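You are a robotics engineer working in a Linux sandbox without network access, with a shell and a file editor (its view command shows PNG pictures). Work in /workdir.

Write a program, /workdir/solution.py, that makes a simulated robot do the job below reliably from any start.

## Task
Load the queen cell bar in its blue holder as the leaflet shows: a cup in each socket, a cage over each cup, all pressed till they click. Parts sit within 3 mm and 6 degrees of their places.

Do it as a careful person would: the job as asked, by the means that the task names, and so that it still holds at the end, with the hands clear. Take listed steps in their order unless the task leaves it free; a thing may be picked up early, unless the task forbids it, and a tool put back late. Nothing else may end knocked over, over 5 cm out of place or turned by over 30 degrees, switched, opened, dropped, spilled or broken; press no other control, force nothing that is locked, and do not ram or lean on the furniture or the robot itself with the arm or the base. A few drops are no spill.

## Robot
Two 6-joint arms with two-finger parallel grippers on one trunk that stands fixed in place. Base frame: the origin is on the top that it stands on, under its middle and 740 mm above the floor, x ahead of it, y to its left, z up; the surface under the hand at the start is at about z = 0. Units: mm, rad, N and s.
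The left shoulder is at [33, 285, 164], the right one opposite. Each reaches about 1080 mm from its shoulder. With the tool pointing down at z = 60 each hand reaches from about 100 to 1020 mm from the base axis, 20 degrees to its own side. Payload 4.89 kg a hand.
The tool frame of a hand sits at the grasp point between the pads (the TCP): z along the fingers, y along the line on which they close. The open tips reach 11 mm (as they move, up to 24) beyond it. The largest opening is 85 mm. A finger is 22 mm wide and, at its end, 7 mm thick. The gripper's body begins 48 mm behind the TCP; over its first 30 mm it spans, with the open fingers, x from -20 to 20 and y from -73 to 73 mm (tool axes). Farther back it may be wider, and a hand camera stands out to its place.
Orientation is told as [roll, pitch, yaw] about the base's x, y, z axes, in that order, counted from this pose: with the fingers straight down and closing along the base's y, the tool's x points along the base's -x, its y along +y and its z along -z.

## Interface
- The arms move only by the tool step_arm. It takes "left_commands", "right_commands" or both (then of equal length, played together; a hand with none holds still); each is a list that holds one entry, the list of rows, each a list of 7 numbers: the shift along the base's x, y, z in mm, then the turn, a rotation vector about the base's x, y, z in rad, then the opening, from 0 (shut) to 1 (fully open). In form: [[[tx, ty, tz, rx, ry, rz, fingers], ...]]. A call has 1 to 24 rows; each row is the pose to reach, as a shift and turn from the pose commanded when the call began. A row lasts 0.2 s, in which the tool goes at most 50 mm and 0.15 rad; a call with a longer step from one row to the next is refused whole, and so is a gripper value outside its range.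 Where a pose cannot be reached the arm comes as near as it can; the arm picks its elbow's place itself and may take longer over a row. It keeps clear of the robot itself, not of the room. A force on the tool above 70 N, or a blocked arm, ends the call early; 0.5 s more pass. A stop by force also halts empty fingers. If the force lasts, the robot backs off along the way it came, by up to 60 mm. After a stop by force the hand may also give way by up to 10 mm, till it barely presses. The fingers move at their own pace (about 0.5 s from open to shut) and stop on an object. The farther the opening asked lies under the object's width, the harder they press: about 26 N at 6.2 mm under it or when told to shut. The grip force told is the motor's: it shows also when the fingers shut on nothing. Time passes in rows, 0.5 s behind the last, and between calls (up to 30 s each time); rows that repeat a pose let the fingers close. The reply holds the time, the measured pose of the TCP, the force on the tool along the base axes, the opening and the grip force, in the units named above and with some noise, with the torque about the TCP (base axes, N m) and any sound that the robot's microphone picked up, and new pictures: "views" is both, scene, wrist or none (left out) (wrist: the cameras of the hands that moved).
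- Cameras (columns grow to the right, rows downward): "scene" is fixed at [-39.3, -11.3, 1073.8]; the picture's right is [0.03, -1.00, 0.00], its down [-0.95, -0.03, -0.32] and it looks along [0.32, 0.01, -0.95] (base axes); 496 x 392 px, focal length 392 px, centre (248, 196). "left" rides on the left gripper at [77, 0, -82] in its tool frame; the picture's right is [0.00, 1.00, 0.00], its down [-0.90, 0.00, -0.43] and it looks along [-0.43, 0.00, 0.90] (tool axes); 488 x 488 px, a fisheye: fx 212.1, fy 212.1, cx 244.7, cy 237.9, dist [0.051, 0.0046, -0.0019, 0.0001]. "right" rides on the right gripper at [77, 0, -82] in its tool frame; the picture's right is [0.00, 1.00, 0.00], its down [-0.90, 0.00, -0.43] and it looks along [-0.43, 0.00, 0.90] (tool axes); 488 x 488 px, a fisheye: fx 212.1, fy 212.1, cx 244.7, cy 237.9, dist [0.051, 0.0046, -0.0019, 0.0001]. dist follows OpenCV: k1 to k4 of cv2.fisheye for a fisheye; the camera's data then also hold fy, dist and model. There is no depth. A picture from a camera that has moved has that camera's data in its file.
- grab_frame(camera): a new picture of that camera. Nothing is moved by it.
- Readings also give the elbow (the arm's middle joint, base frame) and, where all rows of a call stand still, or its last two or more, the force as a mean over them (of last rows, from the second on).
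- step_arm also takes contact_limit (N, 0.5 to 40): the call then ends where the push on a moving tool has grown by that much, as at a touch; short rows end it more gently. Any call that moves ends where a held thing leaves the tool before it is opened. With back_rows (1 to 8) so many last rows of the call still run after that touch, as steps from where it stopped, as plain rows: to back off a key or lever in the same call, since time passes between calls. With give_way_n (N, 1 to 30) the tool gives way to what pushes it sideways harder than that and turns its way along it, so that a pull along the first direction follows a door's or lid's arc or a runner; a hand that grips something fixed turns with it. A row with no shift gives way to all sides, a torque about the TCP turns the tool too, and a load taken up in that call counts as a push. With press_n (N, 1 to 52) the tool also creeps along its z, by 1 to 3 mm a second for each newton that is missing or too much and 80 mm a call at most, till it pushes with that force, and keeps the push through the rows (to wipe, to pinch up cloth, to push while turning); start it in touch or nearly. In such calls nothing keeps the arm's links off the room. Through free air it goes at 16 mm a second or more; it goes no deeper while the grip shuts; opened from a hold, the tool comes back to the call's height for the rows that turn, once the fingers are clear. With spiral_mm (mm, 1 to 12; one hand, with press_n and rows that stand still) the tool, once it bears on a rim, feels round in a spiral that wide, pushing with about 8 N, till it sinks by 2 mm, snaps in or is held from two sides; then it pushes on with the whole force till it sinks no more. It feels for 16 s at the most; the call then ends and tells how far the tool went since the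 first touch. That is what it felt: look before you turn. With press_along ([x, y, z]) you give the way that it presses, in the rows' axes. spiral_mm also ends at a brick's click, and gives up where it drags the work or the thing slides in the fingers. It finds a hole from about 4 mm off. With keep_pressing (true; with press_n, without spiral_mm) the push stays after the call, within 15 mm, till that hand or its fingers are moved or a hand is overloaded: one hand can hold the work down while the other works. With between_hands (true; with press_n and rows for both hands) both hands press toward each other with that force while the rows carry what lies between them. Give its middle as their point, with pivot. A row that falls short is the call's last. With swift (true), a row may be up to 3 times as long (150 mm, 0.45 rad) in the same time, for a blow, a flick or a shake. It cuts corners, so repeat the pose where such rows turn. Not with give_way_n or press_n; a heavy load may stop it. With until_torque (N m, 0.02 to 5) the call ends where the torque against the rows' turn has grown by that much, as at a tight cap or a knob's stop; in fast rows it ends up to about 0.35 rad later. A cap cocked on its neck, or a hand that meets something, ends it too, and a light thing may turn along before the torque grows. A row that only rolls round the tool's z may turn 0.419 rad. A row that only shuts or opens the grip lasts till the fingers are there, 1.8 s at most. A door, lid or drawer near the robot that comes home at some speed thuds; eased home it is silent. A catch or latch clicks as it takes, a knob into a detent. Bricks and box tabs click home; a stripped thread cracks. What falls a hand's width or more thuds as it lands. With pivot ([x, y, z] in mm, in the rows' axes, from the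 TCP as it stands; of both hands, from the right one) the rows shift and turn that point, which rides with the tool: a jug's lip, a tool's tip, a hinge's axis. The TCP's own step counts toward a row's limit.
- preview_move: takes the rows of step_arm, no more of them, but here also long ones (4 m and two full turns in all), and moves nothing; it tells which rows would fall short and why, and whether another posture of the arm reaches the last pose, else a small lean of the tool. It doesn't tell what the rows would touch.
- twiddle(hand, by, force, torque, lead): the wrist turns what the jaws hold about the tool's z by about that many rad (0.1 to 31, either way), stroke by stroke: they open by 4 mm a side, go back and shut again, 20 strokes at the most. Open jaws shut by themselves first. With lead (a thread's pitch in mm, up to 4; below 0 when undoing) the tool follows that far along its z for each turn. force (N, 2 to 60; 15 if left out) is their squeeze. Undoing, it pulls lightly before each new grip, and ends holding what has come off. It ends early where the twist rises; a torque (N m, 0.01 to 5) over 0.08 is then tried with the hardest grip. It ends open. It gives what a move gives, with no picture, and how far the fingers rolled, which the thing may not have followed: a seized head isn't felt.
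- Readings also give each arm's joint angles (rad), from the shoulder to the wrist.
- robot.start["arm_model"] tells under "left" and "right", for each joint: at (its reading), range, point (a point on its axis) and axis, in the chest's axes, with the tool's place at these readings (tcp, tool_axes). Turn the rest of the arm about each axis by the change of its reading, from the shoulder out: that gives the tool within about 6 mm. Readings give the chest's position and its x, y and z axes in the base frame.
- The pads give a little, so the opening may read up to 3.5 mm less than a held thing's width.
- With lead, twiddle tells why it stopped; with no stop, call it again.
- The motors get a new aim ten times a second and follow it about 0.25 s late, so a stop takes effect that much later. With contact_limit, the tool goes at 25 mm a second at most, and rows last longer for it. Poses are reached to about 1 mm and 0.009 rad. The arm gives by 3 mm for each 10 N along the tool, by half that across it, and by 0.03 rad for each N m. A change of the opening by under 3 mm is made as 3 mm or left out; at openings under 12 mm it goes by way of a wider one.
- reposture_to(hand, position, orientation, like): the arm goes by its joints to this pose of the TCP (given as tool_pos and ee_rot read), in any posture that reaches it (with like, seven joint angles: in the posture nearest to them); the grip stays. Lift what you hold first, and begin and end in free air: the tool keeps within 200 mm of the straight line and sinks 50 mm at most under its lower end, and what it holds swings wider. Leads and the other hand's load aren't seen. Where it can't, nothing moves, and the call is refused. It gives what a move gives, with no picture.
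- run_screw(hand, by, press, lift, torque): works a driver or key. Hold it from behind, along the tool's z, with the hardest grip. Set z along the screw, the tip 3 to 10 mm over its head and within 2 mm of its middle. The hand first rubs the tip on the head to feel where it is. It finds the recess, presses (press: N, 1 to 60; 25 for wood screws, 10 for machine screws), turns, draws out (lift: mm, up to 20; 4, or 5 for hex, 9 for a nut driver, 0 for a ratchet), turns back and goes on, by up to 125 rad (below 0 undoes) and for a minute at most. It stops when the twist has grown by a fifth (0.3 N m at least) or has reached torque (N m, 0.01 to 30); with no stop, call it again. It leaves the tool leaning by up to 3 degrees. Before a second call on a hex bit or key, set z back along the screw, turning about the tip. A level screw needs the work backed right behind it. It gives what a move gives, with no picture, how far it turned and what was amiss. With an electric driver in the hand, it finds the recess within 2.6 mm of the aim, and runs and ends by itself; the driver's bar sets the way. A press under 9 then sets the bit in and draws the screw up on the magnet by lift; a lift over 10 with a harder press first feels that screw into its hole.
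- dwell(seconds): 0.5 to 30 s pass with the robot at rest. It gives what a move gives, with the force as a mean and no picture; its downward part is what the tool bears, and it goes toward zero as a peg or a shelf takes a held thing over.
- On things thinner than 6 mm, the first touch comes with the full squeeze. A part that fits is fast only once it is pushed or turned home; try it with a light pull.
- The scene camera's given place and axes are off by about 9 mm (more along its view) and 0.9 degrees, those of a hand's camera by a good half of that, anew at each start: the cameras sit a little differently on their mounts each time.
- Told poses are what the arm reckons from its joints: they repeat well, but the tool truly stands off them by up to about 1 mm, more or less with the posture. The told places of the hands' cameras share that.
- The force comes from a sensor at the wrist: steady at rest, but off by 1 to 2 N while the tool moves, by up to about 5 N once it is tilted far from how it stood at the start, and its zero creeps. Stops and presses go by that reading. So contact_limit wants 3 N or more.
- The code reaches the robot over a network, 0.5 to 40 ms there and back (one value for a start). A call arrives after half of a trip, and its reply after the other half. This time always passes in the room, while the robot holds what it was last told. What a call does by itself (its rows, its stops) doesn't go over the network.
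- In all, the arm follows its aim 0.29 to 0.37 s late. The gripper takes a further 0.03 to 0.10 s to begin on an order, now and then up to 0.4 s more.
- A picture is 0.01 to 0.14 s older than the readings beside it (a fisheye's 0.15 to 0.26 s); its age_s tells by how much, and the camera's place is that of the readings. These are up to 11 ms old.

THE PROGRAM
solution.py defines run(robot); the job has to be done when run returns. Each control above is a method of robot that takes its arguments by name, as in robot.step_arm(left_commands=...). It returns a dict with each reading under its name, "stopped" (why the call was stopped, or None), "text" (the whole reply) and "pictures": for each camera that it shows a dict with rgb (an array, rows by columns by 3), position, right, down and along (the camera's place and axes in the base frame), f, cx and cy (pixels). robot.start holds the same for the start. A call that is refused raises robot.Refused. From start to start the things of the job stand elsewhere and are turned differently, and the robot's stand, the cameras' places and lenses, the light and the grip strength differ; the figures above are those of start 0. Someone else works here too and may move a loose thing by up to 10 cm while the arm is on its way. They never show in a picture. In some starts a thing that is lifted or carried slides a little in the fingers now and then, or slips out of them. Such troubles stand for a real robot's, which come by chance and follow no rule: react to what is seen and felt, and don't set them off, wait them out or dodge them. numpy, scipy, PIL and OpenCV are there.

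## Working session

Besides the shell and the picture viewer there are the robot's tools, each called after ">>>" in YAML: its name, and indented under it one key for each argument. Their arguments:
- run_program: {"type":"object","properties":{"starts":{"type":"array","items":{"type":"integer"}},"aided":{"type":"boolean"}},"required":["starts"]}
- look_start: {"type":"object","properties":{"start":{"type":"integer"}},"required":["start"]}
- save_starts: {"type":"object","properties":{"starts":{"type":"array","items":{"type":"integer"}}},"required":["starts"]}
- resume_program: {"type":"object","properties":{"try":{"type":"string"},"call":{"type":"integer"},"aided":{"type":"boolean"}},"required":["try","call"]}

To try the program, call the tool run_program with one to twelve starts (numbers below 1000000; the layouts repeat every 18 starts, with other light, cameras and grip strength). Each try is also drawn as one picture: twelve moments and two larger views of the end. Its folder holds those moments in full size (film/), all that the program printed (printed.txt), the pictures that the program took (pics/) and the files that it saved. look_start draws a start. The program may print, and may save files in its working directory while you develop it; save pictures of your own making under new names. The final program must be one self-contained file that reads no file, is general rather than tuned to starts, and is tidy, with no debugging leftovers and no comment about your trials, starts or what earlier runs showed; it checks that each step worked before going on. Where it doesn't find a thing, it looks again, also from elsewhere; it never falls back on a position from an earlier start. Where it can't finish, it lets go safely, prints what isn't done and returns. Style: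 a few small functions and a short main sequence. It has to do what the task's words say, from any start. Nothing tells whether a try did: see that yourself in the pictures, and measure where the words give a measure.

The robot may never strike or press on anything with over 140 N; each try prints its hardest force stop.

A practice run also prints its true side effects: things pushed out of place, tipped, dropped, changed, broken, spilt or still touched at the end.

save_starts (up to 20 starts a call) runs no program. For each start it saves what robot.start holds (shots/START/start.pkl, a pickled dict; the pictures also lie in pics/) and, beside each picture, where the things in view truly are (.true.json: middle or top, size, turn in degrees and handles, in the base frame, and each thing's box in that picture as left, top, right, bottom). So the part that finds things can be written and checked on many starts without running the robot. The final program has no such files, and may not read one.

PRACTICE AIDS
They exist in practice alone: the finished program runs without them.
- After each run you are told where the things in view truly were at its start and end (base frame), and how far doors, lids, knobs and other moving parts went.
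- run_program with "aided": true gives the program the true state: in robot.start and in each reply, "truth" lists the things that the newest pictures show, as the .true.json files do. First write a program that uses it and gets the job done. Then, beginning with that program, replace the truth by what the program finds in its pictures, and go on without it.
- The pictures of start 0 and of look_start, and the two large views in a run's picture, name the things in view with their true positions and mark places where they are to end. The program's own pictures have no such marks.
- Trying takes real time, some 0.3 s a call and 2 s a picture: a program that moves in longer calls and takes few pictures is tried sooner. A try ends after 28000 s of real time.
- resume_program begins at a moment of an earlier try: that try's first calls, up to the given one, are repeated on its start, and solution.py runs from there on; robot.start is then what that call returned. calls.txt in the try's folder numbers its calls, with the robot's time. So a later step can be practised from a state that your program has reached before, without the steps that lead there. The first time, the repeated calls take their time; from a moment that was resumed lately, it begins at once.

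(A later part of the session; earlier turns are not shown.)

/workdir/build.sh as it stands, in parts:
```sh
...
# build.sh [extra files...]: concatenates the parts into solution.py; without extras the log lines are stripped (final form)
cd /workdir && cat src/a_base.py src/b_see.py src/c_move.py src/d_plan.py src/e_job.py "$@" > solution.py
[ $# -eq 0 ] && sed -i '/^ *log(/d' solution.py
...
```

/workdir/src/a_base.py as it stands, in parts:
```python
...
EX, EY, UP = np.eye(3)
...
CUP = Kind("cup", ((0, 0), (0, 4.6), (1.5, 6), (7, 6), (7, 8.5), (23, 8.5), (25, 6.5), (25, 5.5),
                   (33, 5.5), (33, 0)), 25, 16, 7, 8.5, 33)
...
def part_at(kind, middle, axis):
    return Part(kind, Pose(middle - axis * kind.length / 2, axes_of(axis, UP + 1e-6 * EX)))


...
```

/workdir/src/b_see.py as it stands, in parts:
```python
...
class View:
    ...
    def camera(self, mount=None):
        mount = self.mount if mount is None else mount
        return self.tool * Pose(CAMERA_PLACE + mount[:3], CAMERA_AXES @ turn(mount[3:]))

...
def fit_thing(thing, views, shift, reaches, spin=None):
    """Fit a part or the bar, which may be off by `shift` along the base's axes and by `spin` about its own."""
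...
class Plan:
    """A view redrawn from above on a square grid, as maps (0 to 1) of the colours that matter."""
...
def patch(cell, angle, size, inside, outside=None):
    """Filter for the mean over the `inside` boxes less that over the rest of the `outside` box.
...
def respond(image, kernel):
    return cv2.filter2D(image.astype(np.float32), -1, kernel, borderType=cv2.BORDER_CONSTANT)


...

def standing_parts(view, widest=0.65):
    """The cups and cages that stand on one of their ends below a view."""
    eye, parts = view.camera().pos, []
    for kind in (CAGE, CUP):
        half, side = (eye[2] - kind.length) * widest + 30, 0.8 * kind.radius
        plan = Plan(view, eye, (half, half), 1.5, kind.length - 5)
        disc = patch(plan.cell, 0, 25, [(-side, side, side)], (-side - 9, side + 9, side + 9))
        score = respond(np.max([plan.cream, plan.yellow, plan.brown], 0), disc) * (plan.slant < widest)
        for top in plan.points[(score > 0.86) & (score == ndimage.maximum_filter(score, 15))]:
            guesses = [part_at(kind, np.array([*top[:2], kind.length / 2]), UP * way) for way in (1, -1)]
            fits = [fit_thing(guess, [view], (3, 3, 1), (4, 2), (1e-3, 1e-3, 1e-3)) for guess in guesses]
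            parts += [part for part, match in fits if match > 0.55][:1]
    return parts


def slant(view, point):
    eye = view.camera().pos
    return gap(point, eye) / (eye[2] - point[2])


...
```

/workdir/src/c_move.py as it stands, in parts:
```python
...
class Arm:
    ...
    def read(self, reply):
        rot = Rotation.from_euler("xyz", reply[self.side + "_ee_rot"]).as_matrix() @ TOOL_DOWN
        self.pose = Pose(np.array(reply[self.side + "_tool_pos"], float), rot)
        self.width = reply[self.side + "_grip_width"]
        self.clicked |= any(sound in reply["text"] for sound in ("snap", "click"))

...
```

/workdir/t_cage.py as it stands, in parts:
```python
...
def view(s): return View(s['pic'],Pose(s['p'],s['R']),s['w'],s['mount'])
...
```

```bash
cd /workdir && cat src/e_job.py; cat src/dev.py src/drop.py
```

```text
class Bench:
    """What the robot knows of the table."""

    def __init__(self, robot):
        self.arms = [Arm(robot, "right"), Arm(robot, "left")]
        self.fixed = [post(flat_pose(10, 0, 0), 50, 110)]
        self.fixed += [post(flat_pose(*arm.base[:2], 0), 80, 110) for arm in self.arms]
        self.holder = self.bar = self.delivery = None
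        self.leaflet, self.woodwork, self.loose, self.seated, self.tried, self.lookouts = [], [], [], [], [], []
        self.surveys, self.surveyed, self.bar_seated = 0, False, False

    def obstacles(self, without=None):
        things = [thing for thing in (self.bar, *self.loose, *self.seated) if thing not in (None, without)]
        blocks = [block for thing in things for block in blocks_of(thing)]
        return Obstacles(self.fixed + self.leaflet + self.woodwork + blocks)

    def park(self, but=None):
        for arm in self.arms:
            if arm is not but and np.linalg.norm(arm.pose.pos - arm.rest.pos) > 20:
                arm.move(*route(arm, self.obstacles(), arm.pose, arm.rest))

    def travel(self, arm, goal):
        self.park(but=arm)
        load = arm.task.load if arm.task else ()
        arm.move(*route(arm, self.obstacles(), arm.pose, goal, load), pace=25.0 if load else 45.0)

    def views_from(self, arm, poses):
        arm.opening, views = 85.0, []
        for pose in poses:
            while self.obstacles().clearance(arm.shape(pose, (85,))) < 15:
                pose = pose.shifted(UP * 15)
            self.travel(arm, pose)
            views.append(arm.look())
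        return views

    def masks(self, part, eye):
        """Whether what looks like a part from there is rather the bar, what stands on it, or the leaflet."""
        blocks = self.leaflet + [block for thing in (self.bar, *self.seated) for block in blocks_of(thing)]
        return Obstacles(blocks).clearance(np.linspace([*eye, 0], [*part.middle, 3], 60)) < 0

    def update_parts(self, views):
        """Replace what is known of the loose parts below these views by what the views show."""
        below = [part for part in self.loose if any(slant(view, part.middle) < 0.8 for view in best_views(part, views))]
        seen = [part for view in views for part in lying_parts(view) + standing_parts(view)
                if not self.masks(part, view.camera().pos)]
        parts = []
        for part, match in sorted((located(part, views) for part in below + seen), key=lambda found: -found[1]):
            if match > 0.5 and not self.masks(part, part.middle) and not any(overlaps(part, other) for other in parts):
                log("   part", part.kind.name, part.middle, part.pose.axis, round(match, 2))
                parts.append(part)
        rest = [part for part in self.loose if part not in below and not any(overlaps(part, new) for new in parts)]
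        self.loose = rest + parts
        self.loose[len(rest):] = [levelled(part, views) if self.on_table(part) else part for part in parts]
        self.loose[:] = [self.facing_room(part) if part.standing else part for part in self.loose]

    def facing_room(self, part):
        """A part that stands on either end, with its frame turned up and to the side where a hand has most room."""
        obstacles, grasp = self.obstacles(part), setting_grasps(part.kind)[0]
        foot = part.middle - UP * part.kind.length / 2
        poses = [flat_pose(*foot[:2], yaw, foot[2]) for yaw in np.radians(range(0, 360, 20))]
        return Part(part.kind, max(poses, key=lambda pose: max(
            room(arm, obstacles, pose * grasp.tool, (grasp.opening,), 9) for arm in self.arms)))

    def on_table(self, part):
        """Whether a part lies on the table alone, leaning on nothing."""
        beneath = np.column_stack([part.spine[:, :2], np.zeros((5, 2))])
        return self.obstacles(part).clearance(beneath) > 4 or part.spine[:, 2].max() < part.kind.radius + 4


# ---------------------------------------------------------------- looking

def lookout(target, offset, yaw, tilt=0.0):
    """The tool pose that has the target at this offset from the camera, which looks down with a tilt."""
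    rot = turn(UP * yaw) @ turn(EY * (0.4445 - tilt)) @ TOOL_DOWN
    return Pose(target - rot @ (CAMERA_PLACE + CAMERA_AXES @ offset), rot)


def overview(bench):
    """Views of the whole table; repeated ones are turned another way and take in the arms' feet."""
    views, yaw = [], (0, 0.9, -2, -0.9, 2)[bench.surveys % 5]
    bench.surveys += 1
    for arm in bench.arms:
        spots = [(x, 25 + y * arm.sign, 218.0) for x, y in ((475, 355), (310, 355), (267, 115), (475, 115))]
        poses = [Pose(np.array(spot), turn(UP * yaw) @ TOOL_DOWN) for spot in spots]
        poses += [lookout(arm.base + 95 * heading(angle), np.array([0, -90, 260]), angle)
                  for angle in arm.sign * np.radians([-75, 0]) if bench.surveys > 1]
        views += bench.views_from(arm, poses)
    return views


def calibrate(bench, arm, holder):
    """Find how the hand's camera sits on its mount, and the holder's exact place, from four views of the holder."""
    def fit_from(x, y):
        arm.mount[:] = 0
        pose, match = fit(holder.shifted([x, y, 0]), holder_outline, views, blueness,
                          (10, 10, 0.5, 1e-3, 1e-3, 0.05), (20, 14, 10, 6, 4, 2, 2), arm.mount)
        return match, pose, arm.mount.copy()

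    spots = ((0, 0, 190), (-60, -np.pi / 2, 190), (0, 0, 270), (60, np.pi / 2, 190))
    views = bench.views_from(arm, [lookout(holder([0, y * arm.sign, 15]), UP * depth, yaw * arm.sign, 0.25)
                                   for y, yaw, depth in spots])
    blueness = [view.rgb[..., 2] - view.rgb[..., 0] for view in views]
    fits = [fit_from(x, y) for x in (-9, 0, 9) for y in (-9, 0, 9)]
    match, pose, arm.mount[:] = max(fits, key=lambda found: found[0])
    log("calibrated", arm.side, pose.pos, arm.mount, match)
    if match < 0.55:
        raise Lost("the holder's outline was not found")
    return pose


def survey(bench):
    views = overview(bench)
    if not bench.holder:
        rough = find_holder(Mosaic(views))
        if not rough:
            raise Lost("the holder was not found")
        left = calibrate(bench, bench.arms[1], rough)
        right = calibrate(bench, bench.arms[0], left)
        if gap(left.pos, right.pos) > 3:
            raise Lost("the two cameras disagree about the holder")
        bench.holder = Pose((left.pos + right.pos) / 2 * [1, 1, 0], left.rot)
        bench.fixed += [box_block(bench.holder, box) for box in (PLATE, *SUPPORTS, *POCKETS, NEXT_STATION)]
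        for arm in bench.arms:
            arm.wall = bench.holder.pos[0] + WALL
    mosaic = Mosaic(views)
    leaflet, bar = find_leaflet(mosaic), bench.bar if bench.bar_seated else find_bar(views, bench.bar)
    if not bar:
        raise Lost("the bar was not found")
    bench.bar, bench.leaflet = bar, [leaflet_block(leaflet)] if leaflet else bench.leaflet
    bench.woodwork = find_woodwork(mosaic, bench.holder, bar, [])
    bench.update_parts(views)
    bench.woodwork, bench.surveyed = find_woodwork(mosaic, bench.holder, bar, bench.loose), True
    log("surveyed", len(bench.loose), "bar", bar.pose.pos, "leaflet", leaflet and leaflet.pos, [(b.pose.pos[:2], b.top) for b in bench.woodwork if b.top != 22])


def close_views(bench, preferred, thing, near):
    """Two close views of a thing, with the tool turned like the pose `near` unless that was tried before."""
    def awkwardness(pair):
        tool = pair[0]
        repeats = sum(distance(tool, old) < 150 for old in bench.lookouts)
        return angle_between(tool, near) + tool.pos[2] / 80 + gap(tool.pos, thing.middle) / 60 + repeats

    obstacles, nearest = bench.obstacles(), 200 if isinstance(thing, Bar) else 160
    pairs = [[lookout(thing.middle, np.array([side, ahead, nearest + more]), yaw) for side in (-40, 40)]
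             for more in (0, 40, 80) for ahead in (-25, -70) for yaw in np.radians(range(0, 360, 20))]
    pairs.sort(key=awkwardness)
    for arm in sorted(bench.arms, key=lambda arm: arm is not preferred):
        bench.park(but=arm)
        arm.opening = 85.0
        clear = (pair for pair in pairs if all(room(arm, obstacles, pose, (85,), 25) > 20 for pose in pair))
        for first, second in itertools.islice(clear, 20):
            if arm.can_follow(route(arm, obstacles, arm.pose, first) + route(arm, obstacles, first, second)):
                bench.lookouts.append(first)
                return bench.views_from(arm, [first, second])
    raise Lost("there is no place to look from")


def inspect(bench, arm, thing, near):
    """Look closely at a thing and at the parts round it; returns the thing as it lies now."""
    views = close_views(bench, arm, thing, near)
    if isinstance(thing, Bar):
        bar = find_bar(views, thing)
        if not bar:
            raise Lost("the bar is not where it was")
        bench.bar = bar
    bench.update_parts(views)
    if isinstance(thing, Bar):
        return bench.bar
    for part in sorted(bench.loose, key=lambda part: gap(part.middle, thing.middle)):
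        if part.kind is thing.kind and gap(part.middle, thing.middle) < 25:
            return part
    raise Lost(f"a {thing.kind.name} is not where it was")


# ---------------------------------------------------------------- handling

def best_move(bench, candidates):
    """The best of these moves that its arm can really follow."""
    obstacles = bench.obstacles()
    for move in sorted(candidates, key=lambda move: -move.merit)[:20]:
        arm, pick, place = move.arm, move.thing.pose * move.grasp.tool, move.goal * move.grasp.tool
        bench.park(but=arm)
        arm.opening = move.grasp.opening
        if arm.can_follow(route(arm, obstacles, arm.pose, pick) + route(arm, obstacles, pick, place, move.load)):
            log("move", arm.side, round(move.merit, 1), move.thing.middle, "tool", pick.axis, pick.rot[:, 0], "to", move.goal.pos, place.axis, move.grasp.opening)
            return move
        bench.tried.append(pick)
    return None


def take(bench, things, grasps, goals, least):
    """Pick up the best placed of these things so that it can be brought to one of its goals.

    Returns the move that has begun, or None if none of the things can be got at.
    """
    def choose(arms, things, least):
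        options = [(thing, grasps(thing), goals(thing)) for thing in things]
        candidates = [move for arm in arms for option in options for move in moves(bench, arm, *option, least)]
        return best_move(bench, candidates)

    move = choose(bench.arms, things, least)
    if move:
        thing = inspect(bench, move.arm, move.thing, move.thing.pose * move.grasp.tool)
        move = choose([move.arm], [thing], least - 1)
        if not move:
            raise Setback("on a closer look there is no room for the fingers")
        pick_up(bench, move)
    return move


def pick_up(bench, move):
    arm, grasp = move.arm, move.grasp
    tool, tip = move.thing.pose * grasp.tool, UP * finger_depth(grasp.width)
    bench.tried.append(tool)
    arm.opening = grasp.opening
    above = at_height(drawn_back(arm, tool), tool.pos[2] + 35)
    bench.travel(arm, above)
    arm.settle(above, tip, 1.0)
    touched = arm.lower(arm.pose(tip)[2] - tool(tip)[2] - 2, 5, 3, (tool.pos - above.pos) / 35)
    if touched and arm.pose(tip)[2] > tool(tip)[2] + 4:
        raise Lost("the fingers met something on the way down")
    arm.settle(tool, tip, 0.5)
    log("  at grasp", arm.pose(tip) - tool(tip))
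    arm.grip(grasp.width - 8)
    log("  gripped", arm.width)
    if not -4 < arm.width - grasp.width < 3:
        arm.grip(grasp.opening)
        raise Setback("the fingers did not close on the thing")
    arm.task = move
    if move.thing in bench.loose:
        bench.loose.remove(move.thing)


def let_go(arm):
    grasp, arm.task = arm.task.grasp, None
    arm.grip(grasp.width + 8)
    arm.move(arm.pose.shifted(UP * 75), pace=15.0)


def lay_down(bench, arm, goal):
    """Lay the held thing on the table."""
    move = arm.task
    bench.travel(arm, goal.shifted(UP * 20) * move.grasp.tool)
    arm.lower(24, 4, 1.5)
    let_go(arm)
    if isinstance(move.thing, Part):
        bench.loose.append(Part(move.thing.kind, goal))


def insert(bench, move, lead_in):
    """Carry the held thing to its place and put it in."""
    start = move.goal.shifted(UP * (lead_in + 6)) * move.grasp.tool
    bench.travel(move.arm, start)
    move.arm.settle(start, move.foot)
    work_in(move, 0.6 * lead_in)


def work_in(move, leeway):
    """Lower the held thing into its place, feeling round where it lands on a rim, and let go.

    It may be left higher than its seat by the leeway, and is never lifted again once it has clicked.
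    """
    def height():
        return arm.pose(move.foot)[2] - move.goal.pos[2]

    arm = move.arm
    arm.clicked = False
    for last in (False, False, True):
        arm.lower(max(height(), 0) + 2, 7, 1.5)
        log("  down", arm.pose(move.foot) - move.goal.pos)
        if arm.clicked or height() < (leeway if last else 3):
            return let_go(arm)
        if not last:
            arm.feel_round()
    raise Setback("it would not go in")


def press_home(bench, arm, part):
    """Press a part that stands in its place till it clicks.

    Returns how far it then stands proud: 0 once it is home, and below 0 if it is not there.
    """
    def feel_top():
        arm.lower(arm.pose(tip)[2] - top[2] + 4, 4)
        log("  top", arm.pose(tip) - top, arm.clicked)
        return arm.pose(tip)[2] - top[2]

    top, tip = part.spine[-1], UP * finger_depth(0)
    above = Pose(top + tip + UP * 14, TOOL_DOWN)
    above = Pose(above.pos, above.rot @ turn(UP * (np.clip(arm.twist(arm.pose), -2, 2) - arm.twist(above))))
    arm.opening = 0.0
    bench.travel(arm, above.shifted(UP * 30))
    if not arm.lower(30, 5, 3):
        arm.settle(above, tip, 1.0)
    proud = feel_top()
    for force in (24, 24, 34):
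        if not -2 < proud < 11:
            break
        arm.push(force if proud < 3 else 10)
        proud = feel_top()
        if -2 < proud < 1.5 and (arm.clicked or force > 30):
            proud, arm.clicked = 0, False
            break
    arm.move(above.shifted(UP * 40))
    return proud


def free_places(bench, part):
    """Poses on free table nearby in which a part lies well for being set in its socket."""
    obstacles, kind = bench.obstacles(), part.kind
    spots = [np.array([x, y, 0.0]) for x in range(190, 461, 15) for y in range(-380, 381, 15)]
    spots = [spot for spot in spots if all(gap(spot, arm.base) > 230 for arm in bench.arms)]
    spots.sort(key=lambda spot: gap(spot, part.middle) / 15 - min(obstacles.clearance(np.array([[*spot, 0]])), 75))
    places, grasp = [], setting_grasps(kind)[0]
    while spots and len(places) < 14:
        for yaw in np.radians(range(0, 360, 30)):
            pose = part_at(kind, spots[0] + UP * (kind.radius + 1), heading(yaw)).pose
            if any(room(arm, obstacles, pose * grasp.tool, (grasp.opening + 20,), 9) > 5.5 for arm in bench.arms):
                places.append(pose)
        spots = [spot for spot in spots if gap(spot, spots[0]) > 70]
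    return places


def make_way(bench, wanted, movable=True):
    """Move one of the wanted things, or else a part that lies close to them, to a free place."""
    close = [part for part in bench.loose if part not in wanted
             and any(gap(part.middle, thing.spine).min() < 70 for thing in wanted)]
    own = wanted if movable else []
    for parts, least in ((own, 2), (close, 2), (own, -1), (close, -1), (own, -5)):
        move = take(bench, parts, lambda part: shifting_grasps(part.kind), lambda part: free_places(bench, part), least)
        if move:
            return lay_down(bench, move.arm, move.goal)
    raise Lost("nothing can be got at")


# ---------------------------------------------------------------- the job

def seat_bar(bench):
    on_holder = [part for part in bench.loose if over(bench.holder, PLATE, part.spine).any()]
    if on_holder:
        return make_way(bench, on_holder)
    seats = [bench.holder * flat_pose(0, 0, yaw, BAR_SEAT) for yaw in (0, np.pi)]
    move = take(bench, [bench.bar], lambda bar: bar_grasps(), lambda bar: seats, 2)
    if not move:
        return make_way(bench, [bench.bar], movable=False)
    insert(bench, move, BAR_LEAD_IN)
    bench.bar = Bar(move.goal)
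    bar = inspect(bench, move.arm, bench.bar, move.arm.pose)
    if np.linalg.norm(bar.spine - Bar(move.goal).spine, axis=1).max() > 3:
        raise Setback("the bar does not sit in the holder")
    bench.bar, bench.bar_seated = Bar(seats[0]), True
    return True


def salvage(bench, move, seated):
    """Feel whether the part of a failed move is in its socket all the same, and work it home if it stands proud."""
    proud = press_home(bench, move.arm, seated)
    if proud > 0 and not move.arm.clicked:
        pick_up(bench, replace(move, thing=Part(seated.kind, move.goal.shifted(UP * proud))))
        move.arm.task = move
        work_in(move, 4.5)
        proud = press_home(bench, move.arm, seated)
    if proud > 0:
        raise Setback(f"the {seated.kind.name} stands proud")
    bench.delivery = None
    return proud == 0


def set_part(bench, kind, socket):
    seats = [bench.bar.pose * flat_pose(*socket[:2], yaw, kind.seat) for yaw in np.radians(range(0, 360, 20))]
    parts, seated = [part for part in bench.loose if part.kind is kind], Part(kind, seats[0])
    if not (bench.delivery and salvage(bench, bench.delivery, seated)):
        if not parts:
            raise Lost(f"no {kind.name} is in sight")
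        move = take(bench, parts, lambda part: setting_grasps(kind) if part.level else [], lambda part: seats, 2)
        if not move:
            return make_way(bench, parts)
        bench.delivery = move
        insert(bench, move, kind.lead_in)
        if press_home(bench, move.arm, seated) != 0:
            raise Lost(f"the {kind.name} did not click home")
    bench.delivery = None
    bench.seated.append(seated)
    return True


def withdraw(bench):
    """Put back whatever is held, and lift the hands clear."""
    for arm in bench.arms:
        try:
            if arm.task:
                lay_down(bench, arm, arm.task.thing.pose)
        except Setback:
            bench.surveyed = False
            if arm.task:
                arm.lower(arm.pose.pos[2], 4, 4)
                let_go(arm)
        if arm.pose.pos[2] < 80:
            back = drawn_back(arm, arm.pose)
            arm.move(back, at_height(back, 130), pace=20.0)


def achieve(bench, step, *arguments):
    """Repeat a step till it tells that it is done, recovering from setbacks."""
    patience, bench.surveys, bench.lookouts = 30, 0, []
    while patience > 0:
        patience -= 1
        try:
            withdraw(bench)
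            if not bench.surveyed:
                survey(bench)
            if step(bench, *arguments):
                return True
        except Setback as setback:
            print("Trying again:", setback)
            log("SETBACK", setback)
            if isinstance(setback, Lost):
                bench.surveyed, patience = False, patience - 3
    return False


def run(robot):
    bench = Bench(robot)
    steps = [("the bar", seat_bar)]
    steps += [(f"{kind.name} {number}", set_part, kind, socket)
              for kind, sockets in ((CUP, SOCKETS), (CAGE, SOCKETS[::-1])) for number, socket in enumerate(sockets, 1)]
    while steps and achieve(bench, *steps[0][1:]):
        log("DONE", steps[0][0])
        steps.pop(0)
    with contextlib.suppress(Setback):
        withdraw(bench)
        bench.park()
    print("Not done: " + ", ".join(step[0] for step in steps) if steps else "The cell bar is loaded.")


import builtins, pickle, time, traceback, os
_log = open("log.txt", "w")
np.set_printoptions(precision=2, suppress=True, linewidth=200)
def log(*a):
    builtins.print(*a, file=_log, flush=True)
_shots = []
def bench_truth(arm): return arm.robot.last_truth or []
_look = Arm.look
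def _dev_look(self):
    v = _look(self)
    _shots.append(dict(pic=v.lens, p=v.tool.pos, R=v.tool.rot, w=self.width, side=self.side, mount=self.mount.copy(), truth=getattr(self.robot, "last_truth", None)))
    pickle.dump(_shots[-1], open("shot%03d.pkl" % (len(_shots) - 1), "wb"))
    log("  shot", len(_shots) - 1, self.side, v.tool.pos, "cpu %.0f" % time.process_time())
    return v
Arm.look = _dev_look
class Spy:
    def __init__(s, r): s.r = r; s.start = r.start; s.Refused = r.Refused; s.n = 0; s.last_truth = None
    def __getattr__(s, name):
        f = getattr(s.r, name)
        def call(**kw):
            s.n += 1
            o = f(**kw)
            if "truth" in o and name == "grab_frame": s.last_truth = o["truth"]
            if name == "preview_move":
                if "every row is in reach" not in o["text"]: log("  #%d preview" % s.n, o["text"][:150].replace("\n", " "))
            elif name != "grab_frame":
                side = "left" if "left_commands" in kw else "right"
                ex = [l for l in o["text"].split("\n") if not l.startswith(("hardest", "stops so far", "left_", "right_", "time", "chest", "left joints", "right joints"))]
                opts = {k: v for k, v in kw.items() if "commands" not in k}
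                if ex or opts or o["stopped"]:
                    log("  #%d t%.0f" % (s.n, o["time"]), opts, o[side + "_tool_pos"], "F", o[side + "_contact_force"], "w", o[side + "_grip_width"], ex)
            return o
        return call
_run = run
def run(robot):
    try:
        _run(Spy(robot))
    except Exception:
        log(traceback.format_exc()); builtins.print(traceback.format_exc()[-200:])
_survey = survey
def survey(bench):
    n = len(_shots); _survey(bench)
    T = {(t["name"], tuple(t["centre"])): t for s in _shots[n:] for t in s["truth"] or [] if t["name"] in ("roller cage", "queen cell cup")}.values()
    known = bench.loose + bench.seated
    for t in T:
        if not any(p.kind.name in t["name"] and np.linalg.norm(p.middle - t["centre"]) < 6 for p in known):
            log("MISSED", t["name"], t["centre"], "tilt", t["tilt"], "holder", bench.holder.inverse()(t["centre"]), "shots", n)
    for p in bench.loose:
        if T and not any(p.kind.name in t["name"] and np.linalg.norm(p.middle - t["centre"]) < 6 for t in T):
            log("FALSE", p.kind.name, p.middle, "shots", n)

# fault injection (development only)
_rng = None
_move = Arm.move
_count = [0]
def _dropping_move(self, *waypoints, pace=45.0):
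    global _rng
    if _rng is None: _rng = np.random.default_rng(int(abs(self.robot.start["pictures"]["scene"]["position"][0]) * 1000))
    if self.task and len(waypoints) > 3 and _count[0] < 2 and _rng.random() < 0.45:
        poses = subdivided([self.pose, *waypoints], pace)
        k = int(_rng.uniform(0.45, 1.0) * len(poses))
        _move(self, *poses[:k], pace=50)
        log("DROP", getattr(getattr(self.task.thing, "kind", None), "name", "bar"), self.pose.pos)
        _count[0] += 1
        self.opening, self.task = min(85, self.task.grasp.width + 16), None
        self.step(poses[k:k + 2] or [self.pose]); self.grip(self.opening)
        raise Lost("the thing slipped out of the fingers")
    _move(self, *waypoints, pace=pace)
Arm.move = _dropping_move
_achieve = achieve
def achieve(*a):
    _count[0] = 1
    return _achieve(*a)
print = lambda *a: builtins.print(*a) if not str(a[0]).startswith("Trying") else None
```

```bash
cd /workdir && cat edit.py && python3 - <<'EOF'
exec(open('edit.py').read())
s=open('src/b_see.py').read()
a=s.index("def standing_parts(view"); b=s.index("def slant(view, point)")
new='''def standing_cups(view, widest=0.65):
    """The cups that stand on one of their ends below a view."""
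    eye, side, cups = view.camera().pos, 0.8 * CUP.radius, []
    half = (eye[2] - CUP.length) * widest + 30
    plan = Plan(view, eye, (half, half), 1.5, CUP.length - 5)
    disc = patch(plan.cell, 0, 25, [(-side, side, side)], (-side - 9, side + 9, side + 9))
    score = respond(np.max([plan.cream, plan.yellow, plan.brown], 0), disc) * (plan.slant < widest)
    for top in plan.points[(score > 0.86) & (score == ndimage.maximum_filter(score, 15))]:
        guesses = [part_at(CUP, np.array([*top[:2], CUP.length / 2]), UP * way) for way in (1, -1)]
        fits = [fit_thing(guess, [view], (3, 3, 1), (4, 2), (1e-3, 1e-3, 1e-3)) for guess in guesses]
        cups += [cup for cup, match in fits if match > 0.55][:1]
    return cups


'''
open('src/b_see.py','w').write(s[:a]+new+s[b:])
s=open('src/e_job.py').read()
s=s.replace("standing_parts(view)","standing_cups(view)")
open('src/e_job.py','w').write(s)
EOF
./build.sh src/dev.py && timeout 560 python3 sim.py 5 0 3 6 2>&1 | tail -12
```

```text
def sub(fn, old, new):
    s=open(fn).read(); assert s.count(old)==1,(fn,old,s.count(old)); open(fn,'w').write(s.replace(old,new))
def between(fn,a,b,new):
    s=open(fn).read(); i=s.index(a); j=s.index(b,i) if b else len(s); open(fn,'w').write(s[:i]+new+s[j:])
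A,B,C,D,E=('src/%s.py'%n for n in('a_base','b_see','c_move','d_plan','e_job'))
1436 solution.py
0 ok cu12 | | | | cu10 | cu2 cu11 | | | | ca12 | ca11 | 12s []
3 ok cu7 | | | | | cu11 | | | | ca12 | ca10 | 10s []
6 ok ca12 | | cu11 | cu11 | cu9 | cu6 | | | | ca11 | ca9 | 16s []
```

```bash
cd /workdir && cat t_st.py | head -50; ls runs | tail -40 | tr '\n' ' '; nproc
```

```text
from ov import *
import ov
from multiprocessing import Pool
LOG=[]
ov.log=lambda *a:LOG.append(a)
def one(job):
    run,i=job; s=shot(run,i); v=view(s); LOG.clear(); standing_parts(v); out=[]
    for a in LOG:
        T=[t for t in s['truth'] or []]
        near=min(T,key=lambda t:gap(a[2],t['centre'])-(100 if t['name']=='cell bar' else 60 if 'rack' in t['name'] else 0)*0,default=None)
        bar=[t for t in T if t['name']=='cell bar']; leaf=[t for t in T if 'leaflet' in t['name']]
        eye=v.camera().pos; ray=lambda z:eye+(a[2]-eye)*(z-eye[2])/(a[2][2]-eye[2])
        what='?'
        for t in T:
            c=np.array(t['centre'],float); d=gap(ray(c[2]),c)
            if t['name']=='queen cell cup' and d<16: what='STAND' if t['tilt'] in(0,180) and c[2]<20 else 'seated' if c[2]>45 else 'lying cup'
            if t['name']=='roller cage' and d<40 and what=='?': what='seated' if c[2]>60 else 'lying cage'
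        if what=='?':
            for t in bar:
                l=flat_pose(*t['centre'][:2],np.radians(t['yaw']+90)).inverse()(ray(t['centre'][2]))
                if abs(l[0])<45 and abs(l[1])<135: what='bar'
            for t in leaf:
                l=flat_pose(*t['centre'][:2],np.radians(t['yaw']+90)).inverse()(ray(10))
                if l[0]>-105 and abs(l[1])<330: what='leaflet'
            if a[2][1]>520: what='neighbour'
        out.append((what,a[1],round(float(a[4]),2),float(max(a[3])),run,i,a[2].round()))
    return out
if __name__=='__main__':
    jobs=[]
    for run in ('033_start319','033_start320'):
        N=len(glob.glob(f'runs/{run}/shot*.pkl')); jobs+=[(run,i) for i in range(N-60,N)]
    for d in sorted(glob.glob('runs/02[56]_*')+glob.glob('runs/033_*')): jobs+=[(d[5:],i) for i in list(range(8))+[20,21,30,31]]
    with Pool(2) as P: R=[r for o in P.map(one,jobs,4) for r in o]
    pickle.dump(R,open('stand.pkl','wb'))
    for key in sorted({r[:2] for r in R}):
        X=[r for r in R if r[:2]==key]; X.sort(key=lambda r:-r[2]*r[3])
        print(key,len(X),[r[2:4] for r in (X if key[0]=='STAND' else X[:7])], X[0][4:] if key[0]=='?' else '')
026_start240 026_start241 026_start242 026_start243 026_start247 026_start249 026_start251 027_start300 027_start301 027_start302 027_start303 027_start304 027_start305 027_start306 027_start307 027_start308 027_start309 028_start0 029_start0 030_start0 031_start310 031_start311 031_start312 031_start313 032_start310 032_start311 032_start312 033_start314 033_start315 033_start316 033_start317 033_start318 033_start319 033_start320 033_start321 033_start322 033_start323 034_start314 034_start320 034_start323 2
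```

```bash
cd /workdir && grep -n -m3 -B3 -A8 "DROP" runs/033_start314/log.txt | cut -c1-200 | head -50; sed -n 70,82p runs/033_start314/calls.txt | cut -c1-160; grep -n "DROP" runs/033_start322/log.txt runs/033_start318/log.txt | cut -c1-200
```

```text
39-  #71 t148 {'contact_limit': 5} [199.0, 84.8, 27.2] F [0.3, -0.9, 0.0] w 46.0 []
40-  at grasp [-0.29  0.01 -0.12]
41-  gripped 35.9
42:DROP bar [257.3  58.6  89.1]
43-SETBACK the thing slipped out of the fingers
44-  shot 18 right [ 474.6 -330.3  218.1] cpu 23
45-  shot 19 right [ 310.8 -329.4  218.3] cpu 23
46-  shot 20 right [266.3 -90.1 218.2] cpu 23
47-  shot 21 right [475.3 -90.  217.5] cpu 23
48-  shot 22 right [ 116.6 -208.9  153.6] cpu 23
49-  shot 23 right [ 280.  -419.7  152.2] cpu 23
50-  shot 24 left [474.8 380.4 217.7] cpu 23
70 144.8 s step_arm
71 147.9 s step_arm
72 149.0 s step_arm
73 151.2 s step_arm
74 153.9 s step_arm
75 155.0 s step_arm
76 156.3 s step_arm
77 161.2 s step_arm
78 162.1 s step_arm
79 162.1 s grab_frame
80 165.2 s step_arm
81 166.1 s step_arm
82 166.1 s grab_frame
runs/033_start322/log.txt:100:DROP cup [352.1  89.   59.6]
runs/033_start322/log.txt:161:DROP cup [304.4  56.5  80.6]
runs/033_start322/log.txt:196:DROP cup [242.   96.6  82.7]
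runs/033_start322/log.txt:264:DROP cup [298.6 151.5 121.4]
runs/033_start322/log.txt:312:DROP cup [195.  119.3  63.3]
runs/033_start322/log.txt:365:DROP cage [246.4 -15.2 120.1]
runs/033_start322/log.txt:411:DROP cage [346.6 -64.2  73.8]
runs/033_start322/log.txt:457:DROP cage [ 416.  -341.1   58.2]
runs/033_start318/log.txt:60:DROP cage [279.7 -36.5  64.1]
runs/033_start318/log.txt:131:DROP cup [370.1  10.4  87.5]
runs/033_start318/log.txt:181:DROP cup [259.7  32.3  74.3]
runs/033_start318/log.txt:241:DROP cup [270.9 -72.5  91.7]
```

>>> resume_program:
  try: "033_start314"
  call: 76
  aided: true

```text
start 314: the program ran to its end; ended at 1245 s after 514 calls; force stops 0; side effects: none; picture: runs/035_start314/film.png
truly, at the start (base frame, mm): cell bar middle [199.0, 84.0, 12.0], turned -96.0 degrees; queen cell cup middle [356.0, 158.0, 9.0], turned -46.0 degrees; roller cage middle [204.0, -192.0, 14.0], turned -160.0 degrees; queen cell cup middle [117.0, 81.0, 9.0], turned 143.0 degrees; roller cage middle [111.0, -26.0, 14.0], turned 153.0 degrees; queen cell cup middle [416.0, 326.0, 9.0], turned -151.0 degrees; roller cage middle [381.0, -348.0, 14.0], turned -140.0 degrees; roller cage middle [385.0, -208.0, 14.0], turned 15.0 degrees; queen cell cup middle [402.0, 382.0, 9.0], turned -178.0 degrees; roller cage middle [265.0, -164.0, 14.0], turned 116.0 degrees; cell bar leaflet middle [573.0, -60.0, 133.0], turned -88.0 degrees
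truly, at the end (base frame, mm): cell bar middle [291.0, 39.0, 34.0], turned -90.0 degrees; queen cell cup middle [291.0, -6.0, 55.0], turned -29.0 degrees; roller cage middle [291.0, -6.0, 73.0], turned -80.0 degrees; roller cage middle [291.0, 84.0, 73.0], turned -121.0 degrees; roller cage middle [291.0, 39.0, 73.0], turned -93.0 degrees; queen cell cup middle [291.0, -51.0, 55.0], turned 139.0 degrees; roller cage middle [291.0, 129.0, 73.0], turned 121.0 degrees; roller cage middle [291.0, -51.0, 73.0], turned -20.0 degrees; frame bottom bar middle [320.0, 625.0, 25.0], turned -90.0 degrees; frame top bar middle [260.0, 625.0, 30.0], turned -90.0 degrees; bar rest middle [290.0, 625.0, 10.0], turned -90.0 degrees; cup rack middle [290.0, 305.0, 10.0], turned -90.0 degrees; cage rack middle [303.0, -262.0, 11.0], turned -74.0 degrees
Trying again: on a closer look there is no room for the fingers
Trying again: the thing slipped out of the fingers
The cell bar is loaded.
```

View /workdir/runs/035_start314/film.png

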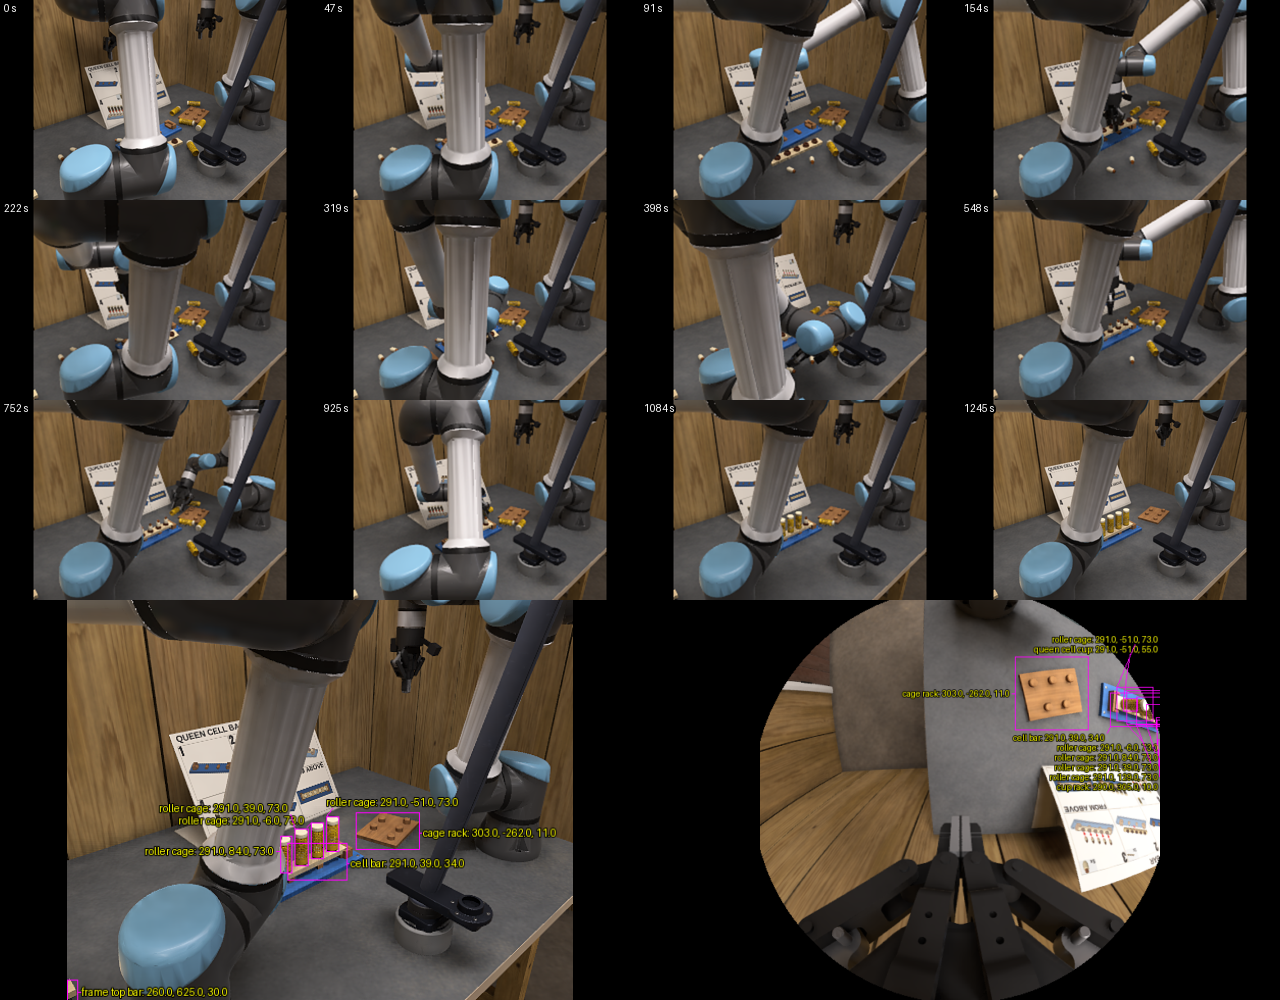

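```bash
cd /workdir && grep -n -B8 -A3 "SETBACK" runs/035_start314/log.txt | cut -c1-220; grep -n "^bar\|FALSE\|MISSED" runs/035_start314/log.txt | cut -c1-200; grep -i "hardest" runs/035_start314/printed.txt
```

```text
53-DONE the bar
54-move right 10.4 [117.76  80.53   8.5 ] tool [-0.53  0.36 -0.77] [ 0.63 -0.43 -0.64] to [290.12 -49.74  38.01] [-0.13 -0.75 -0.64] 31.0
55-  #94 preview right hand would fall short: row 18, 19, 20, 21 (row 18: the arm would meet the other arm; short by 130.0 mm and 0.0 rad; another posture of the arm r
56-  shot 20 right [176.4 120.1  62. ] cpu 29
57-  shot 21 right [177.3  40.2  61.3] cpu 29
58-   part cage [111.26 -26.31  13.72] [ 0.89 -0.46 -0.01] 0.96
59-   part cup [126.57 175.     9.52] [-0.95 -0.31 -0.02] 0.9
60-   part cup [117.52  81.63  10.64] [-0.79  0.61 -0.03] 0.86
61:SETBACK on a closer look there is no room for the fingers
62-  #106 preview left hand would fall short: row 17, 18, 19, 20, 21 (row 17: the arm would meet the robot's body; short by 33.0 mm and 0.157 rad; another posture of th
63-  #107 preview left hand would fall short: row 17, 18, 19, 20, 21 (row 17: the arm would meet the robot's body; short by 33.0 mm and 0.157 rad; another posture of th
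64-move left 9.7 [126.38 175.48   8.5 ] tool [ 0.61  0.2  -0.77] [-0.73 -0.24 -0.64] to [290.12 -49.74  38.01] [-0.59 -0.49 -0.64] 31.0
--
260-  shot 46 right [ 196.4 -181.3   67.3] cpu 59
261-  shot 47 right [ 223.3 -105.6   65.5] cpu 59
262-   part cage [ 265.   -163.55   14.26] [-0.89 -0.45 -0.  ] 0.97
263-move right 10.9 [ 265.03 -163.59   13.75] tool [ 0.  0. -1.] [ 0.45 -0.89 -0.  ] to [ 415.   -206.     14.75] [-0.  0. -1.] 85
264-  #454 t1111 {'contact_limit': 5} [264.9, -163.5, 21.5] F [-0.4, -1.5, 0.2] w 85.1 []
265-  at grasp [-0.17  0.2  -0.09]
266-  gripped 72.0
267-  #457 t1118 {} [383.4, -163.2, 48.9] F [-1.4, -0.2, -0.3] w 64.0 ['stopped in row 20 (right hand): the held thing left the tool; the commanded pose is now the measured one']
268:SETBACK the thing slipped out of the fingers
269-  shot 48 right [ 474.9 -329.7  218.3] cpu 61
270-  shot 49 right [ 310.7 -330.2  217.8] cpu 61
271-  shot 50 right [266.6 -90.1 217.7] cpu 61
19:bar [233.31  63.04   8.04] [-0.01  1.    0.  ] 0.9446366782006921
34:bar [234.05  62.78   7.96] [-0.01  1.   -0.  ] 0.9792147806004619
49:bar [290.06  39.74  22.24] [-0.    1.    0.01] 0.9767441860465116
```

```bash
cd /workdir && ./build.sh src/dev.py src/drop.py
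```

```text
1460 solution.py
```

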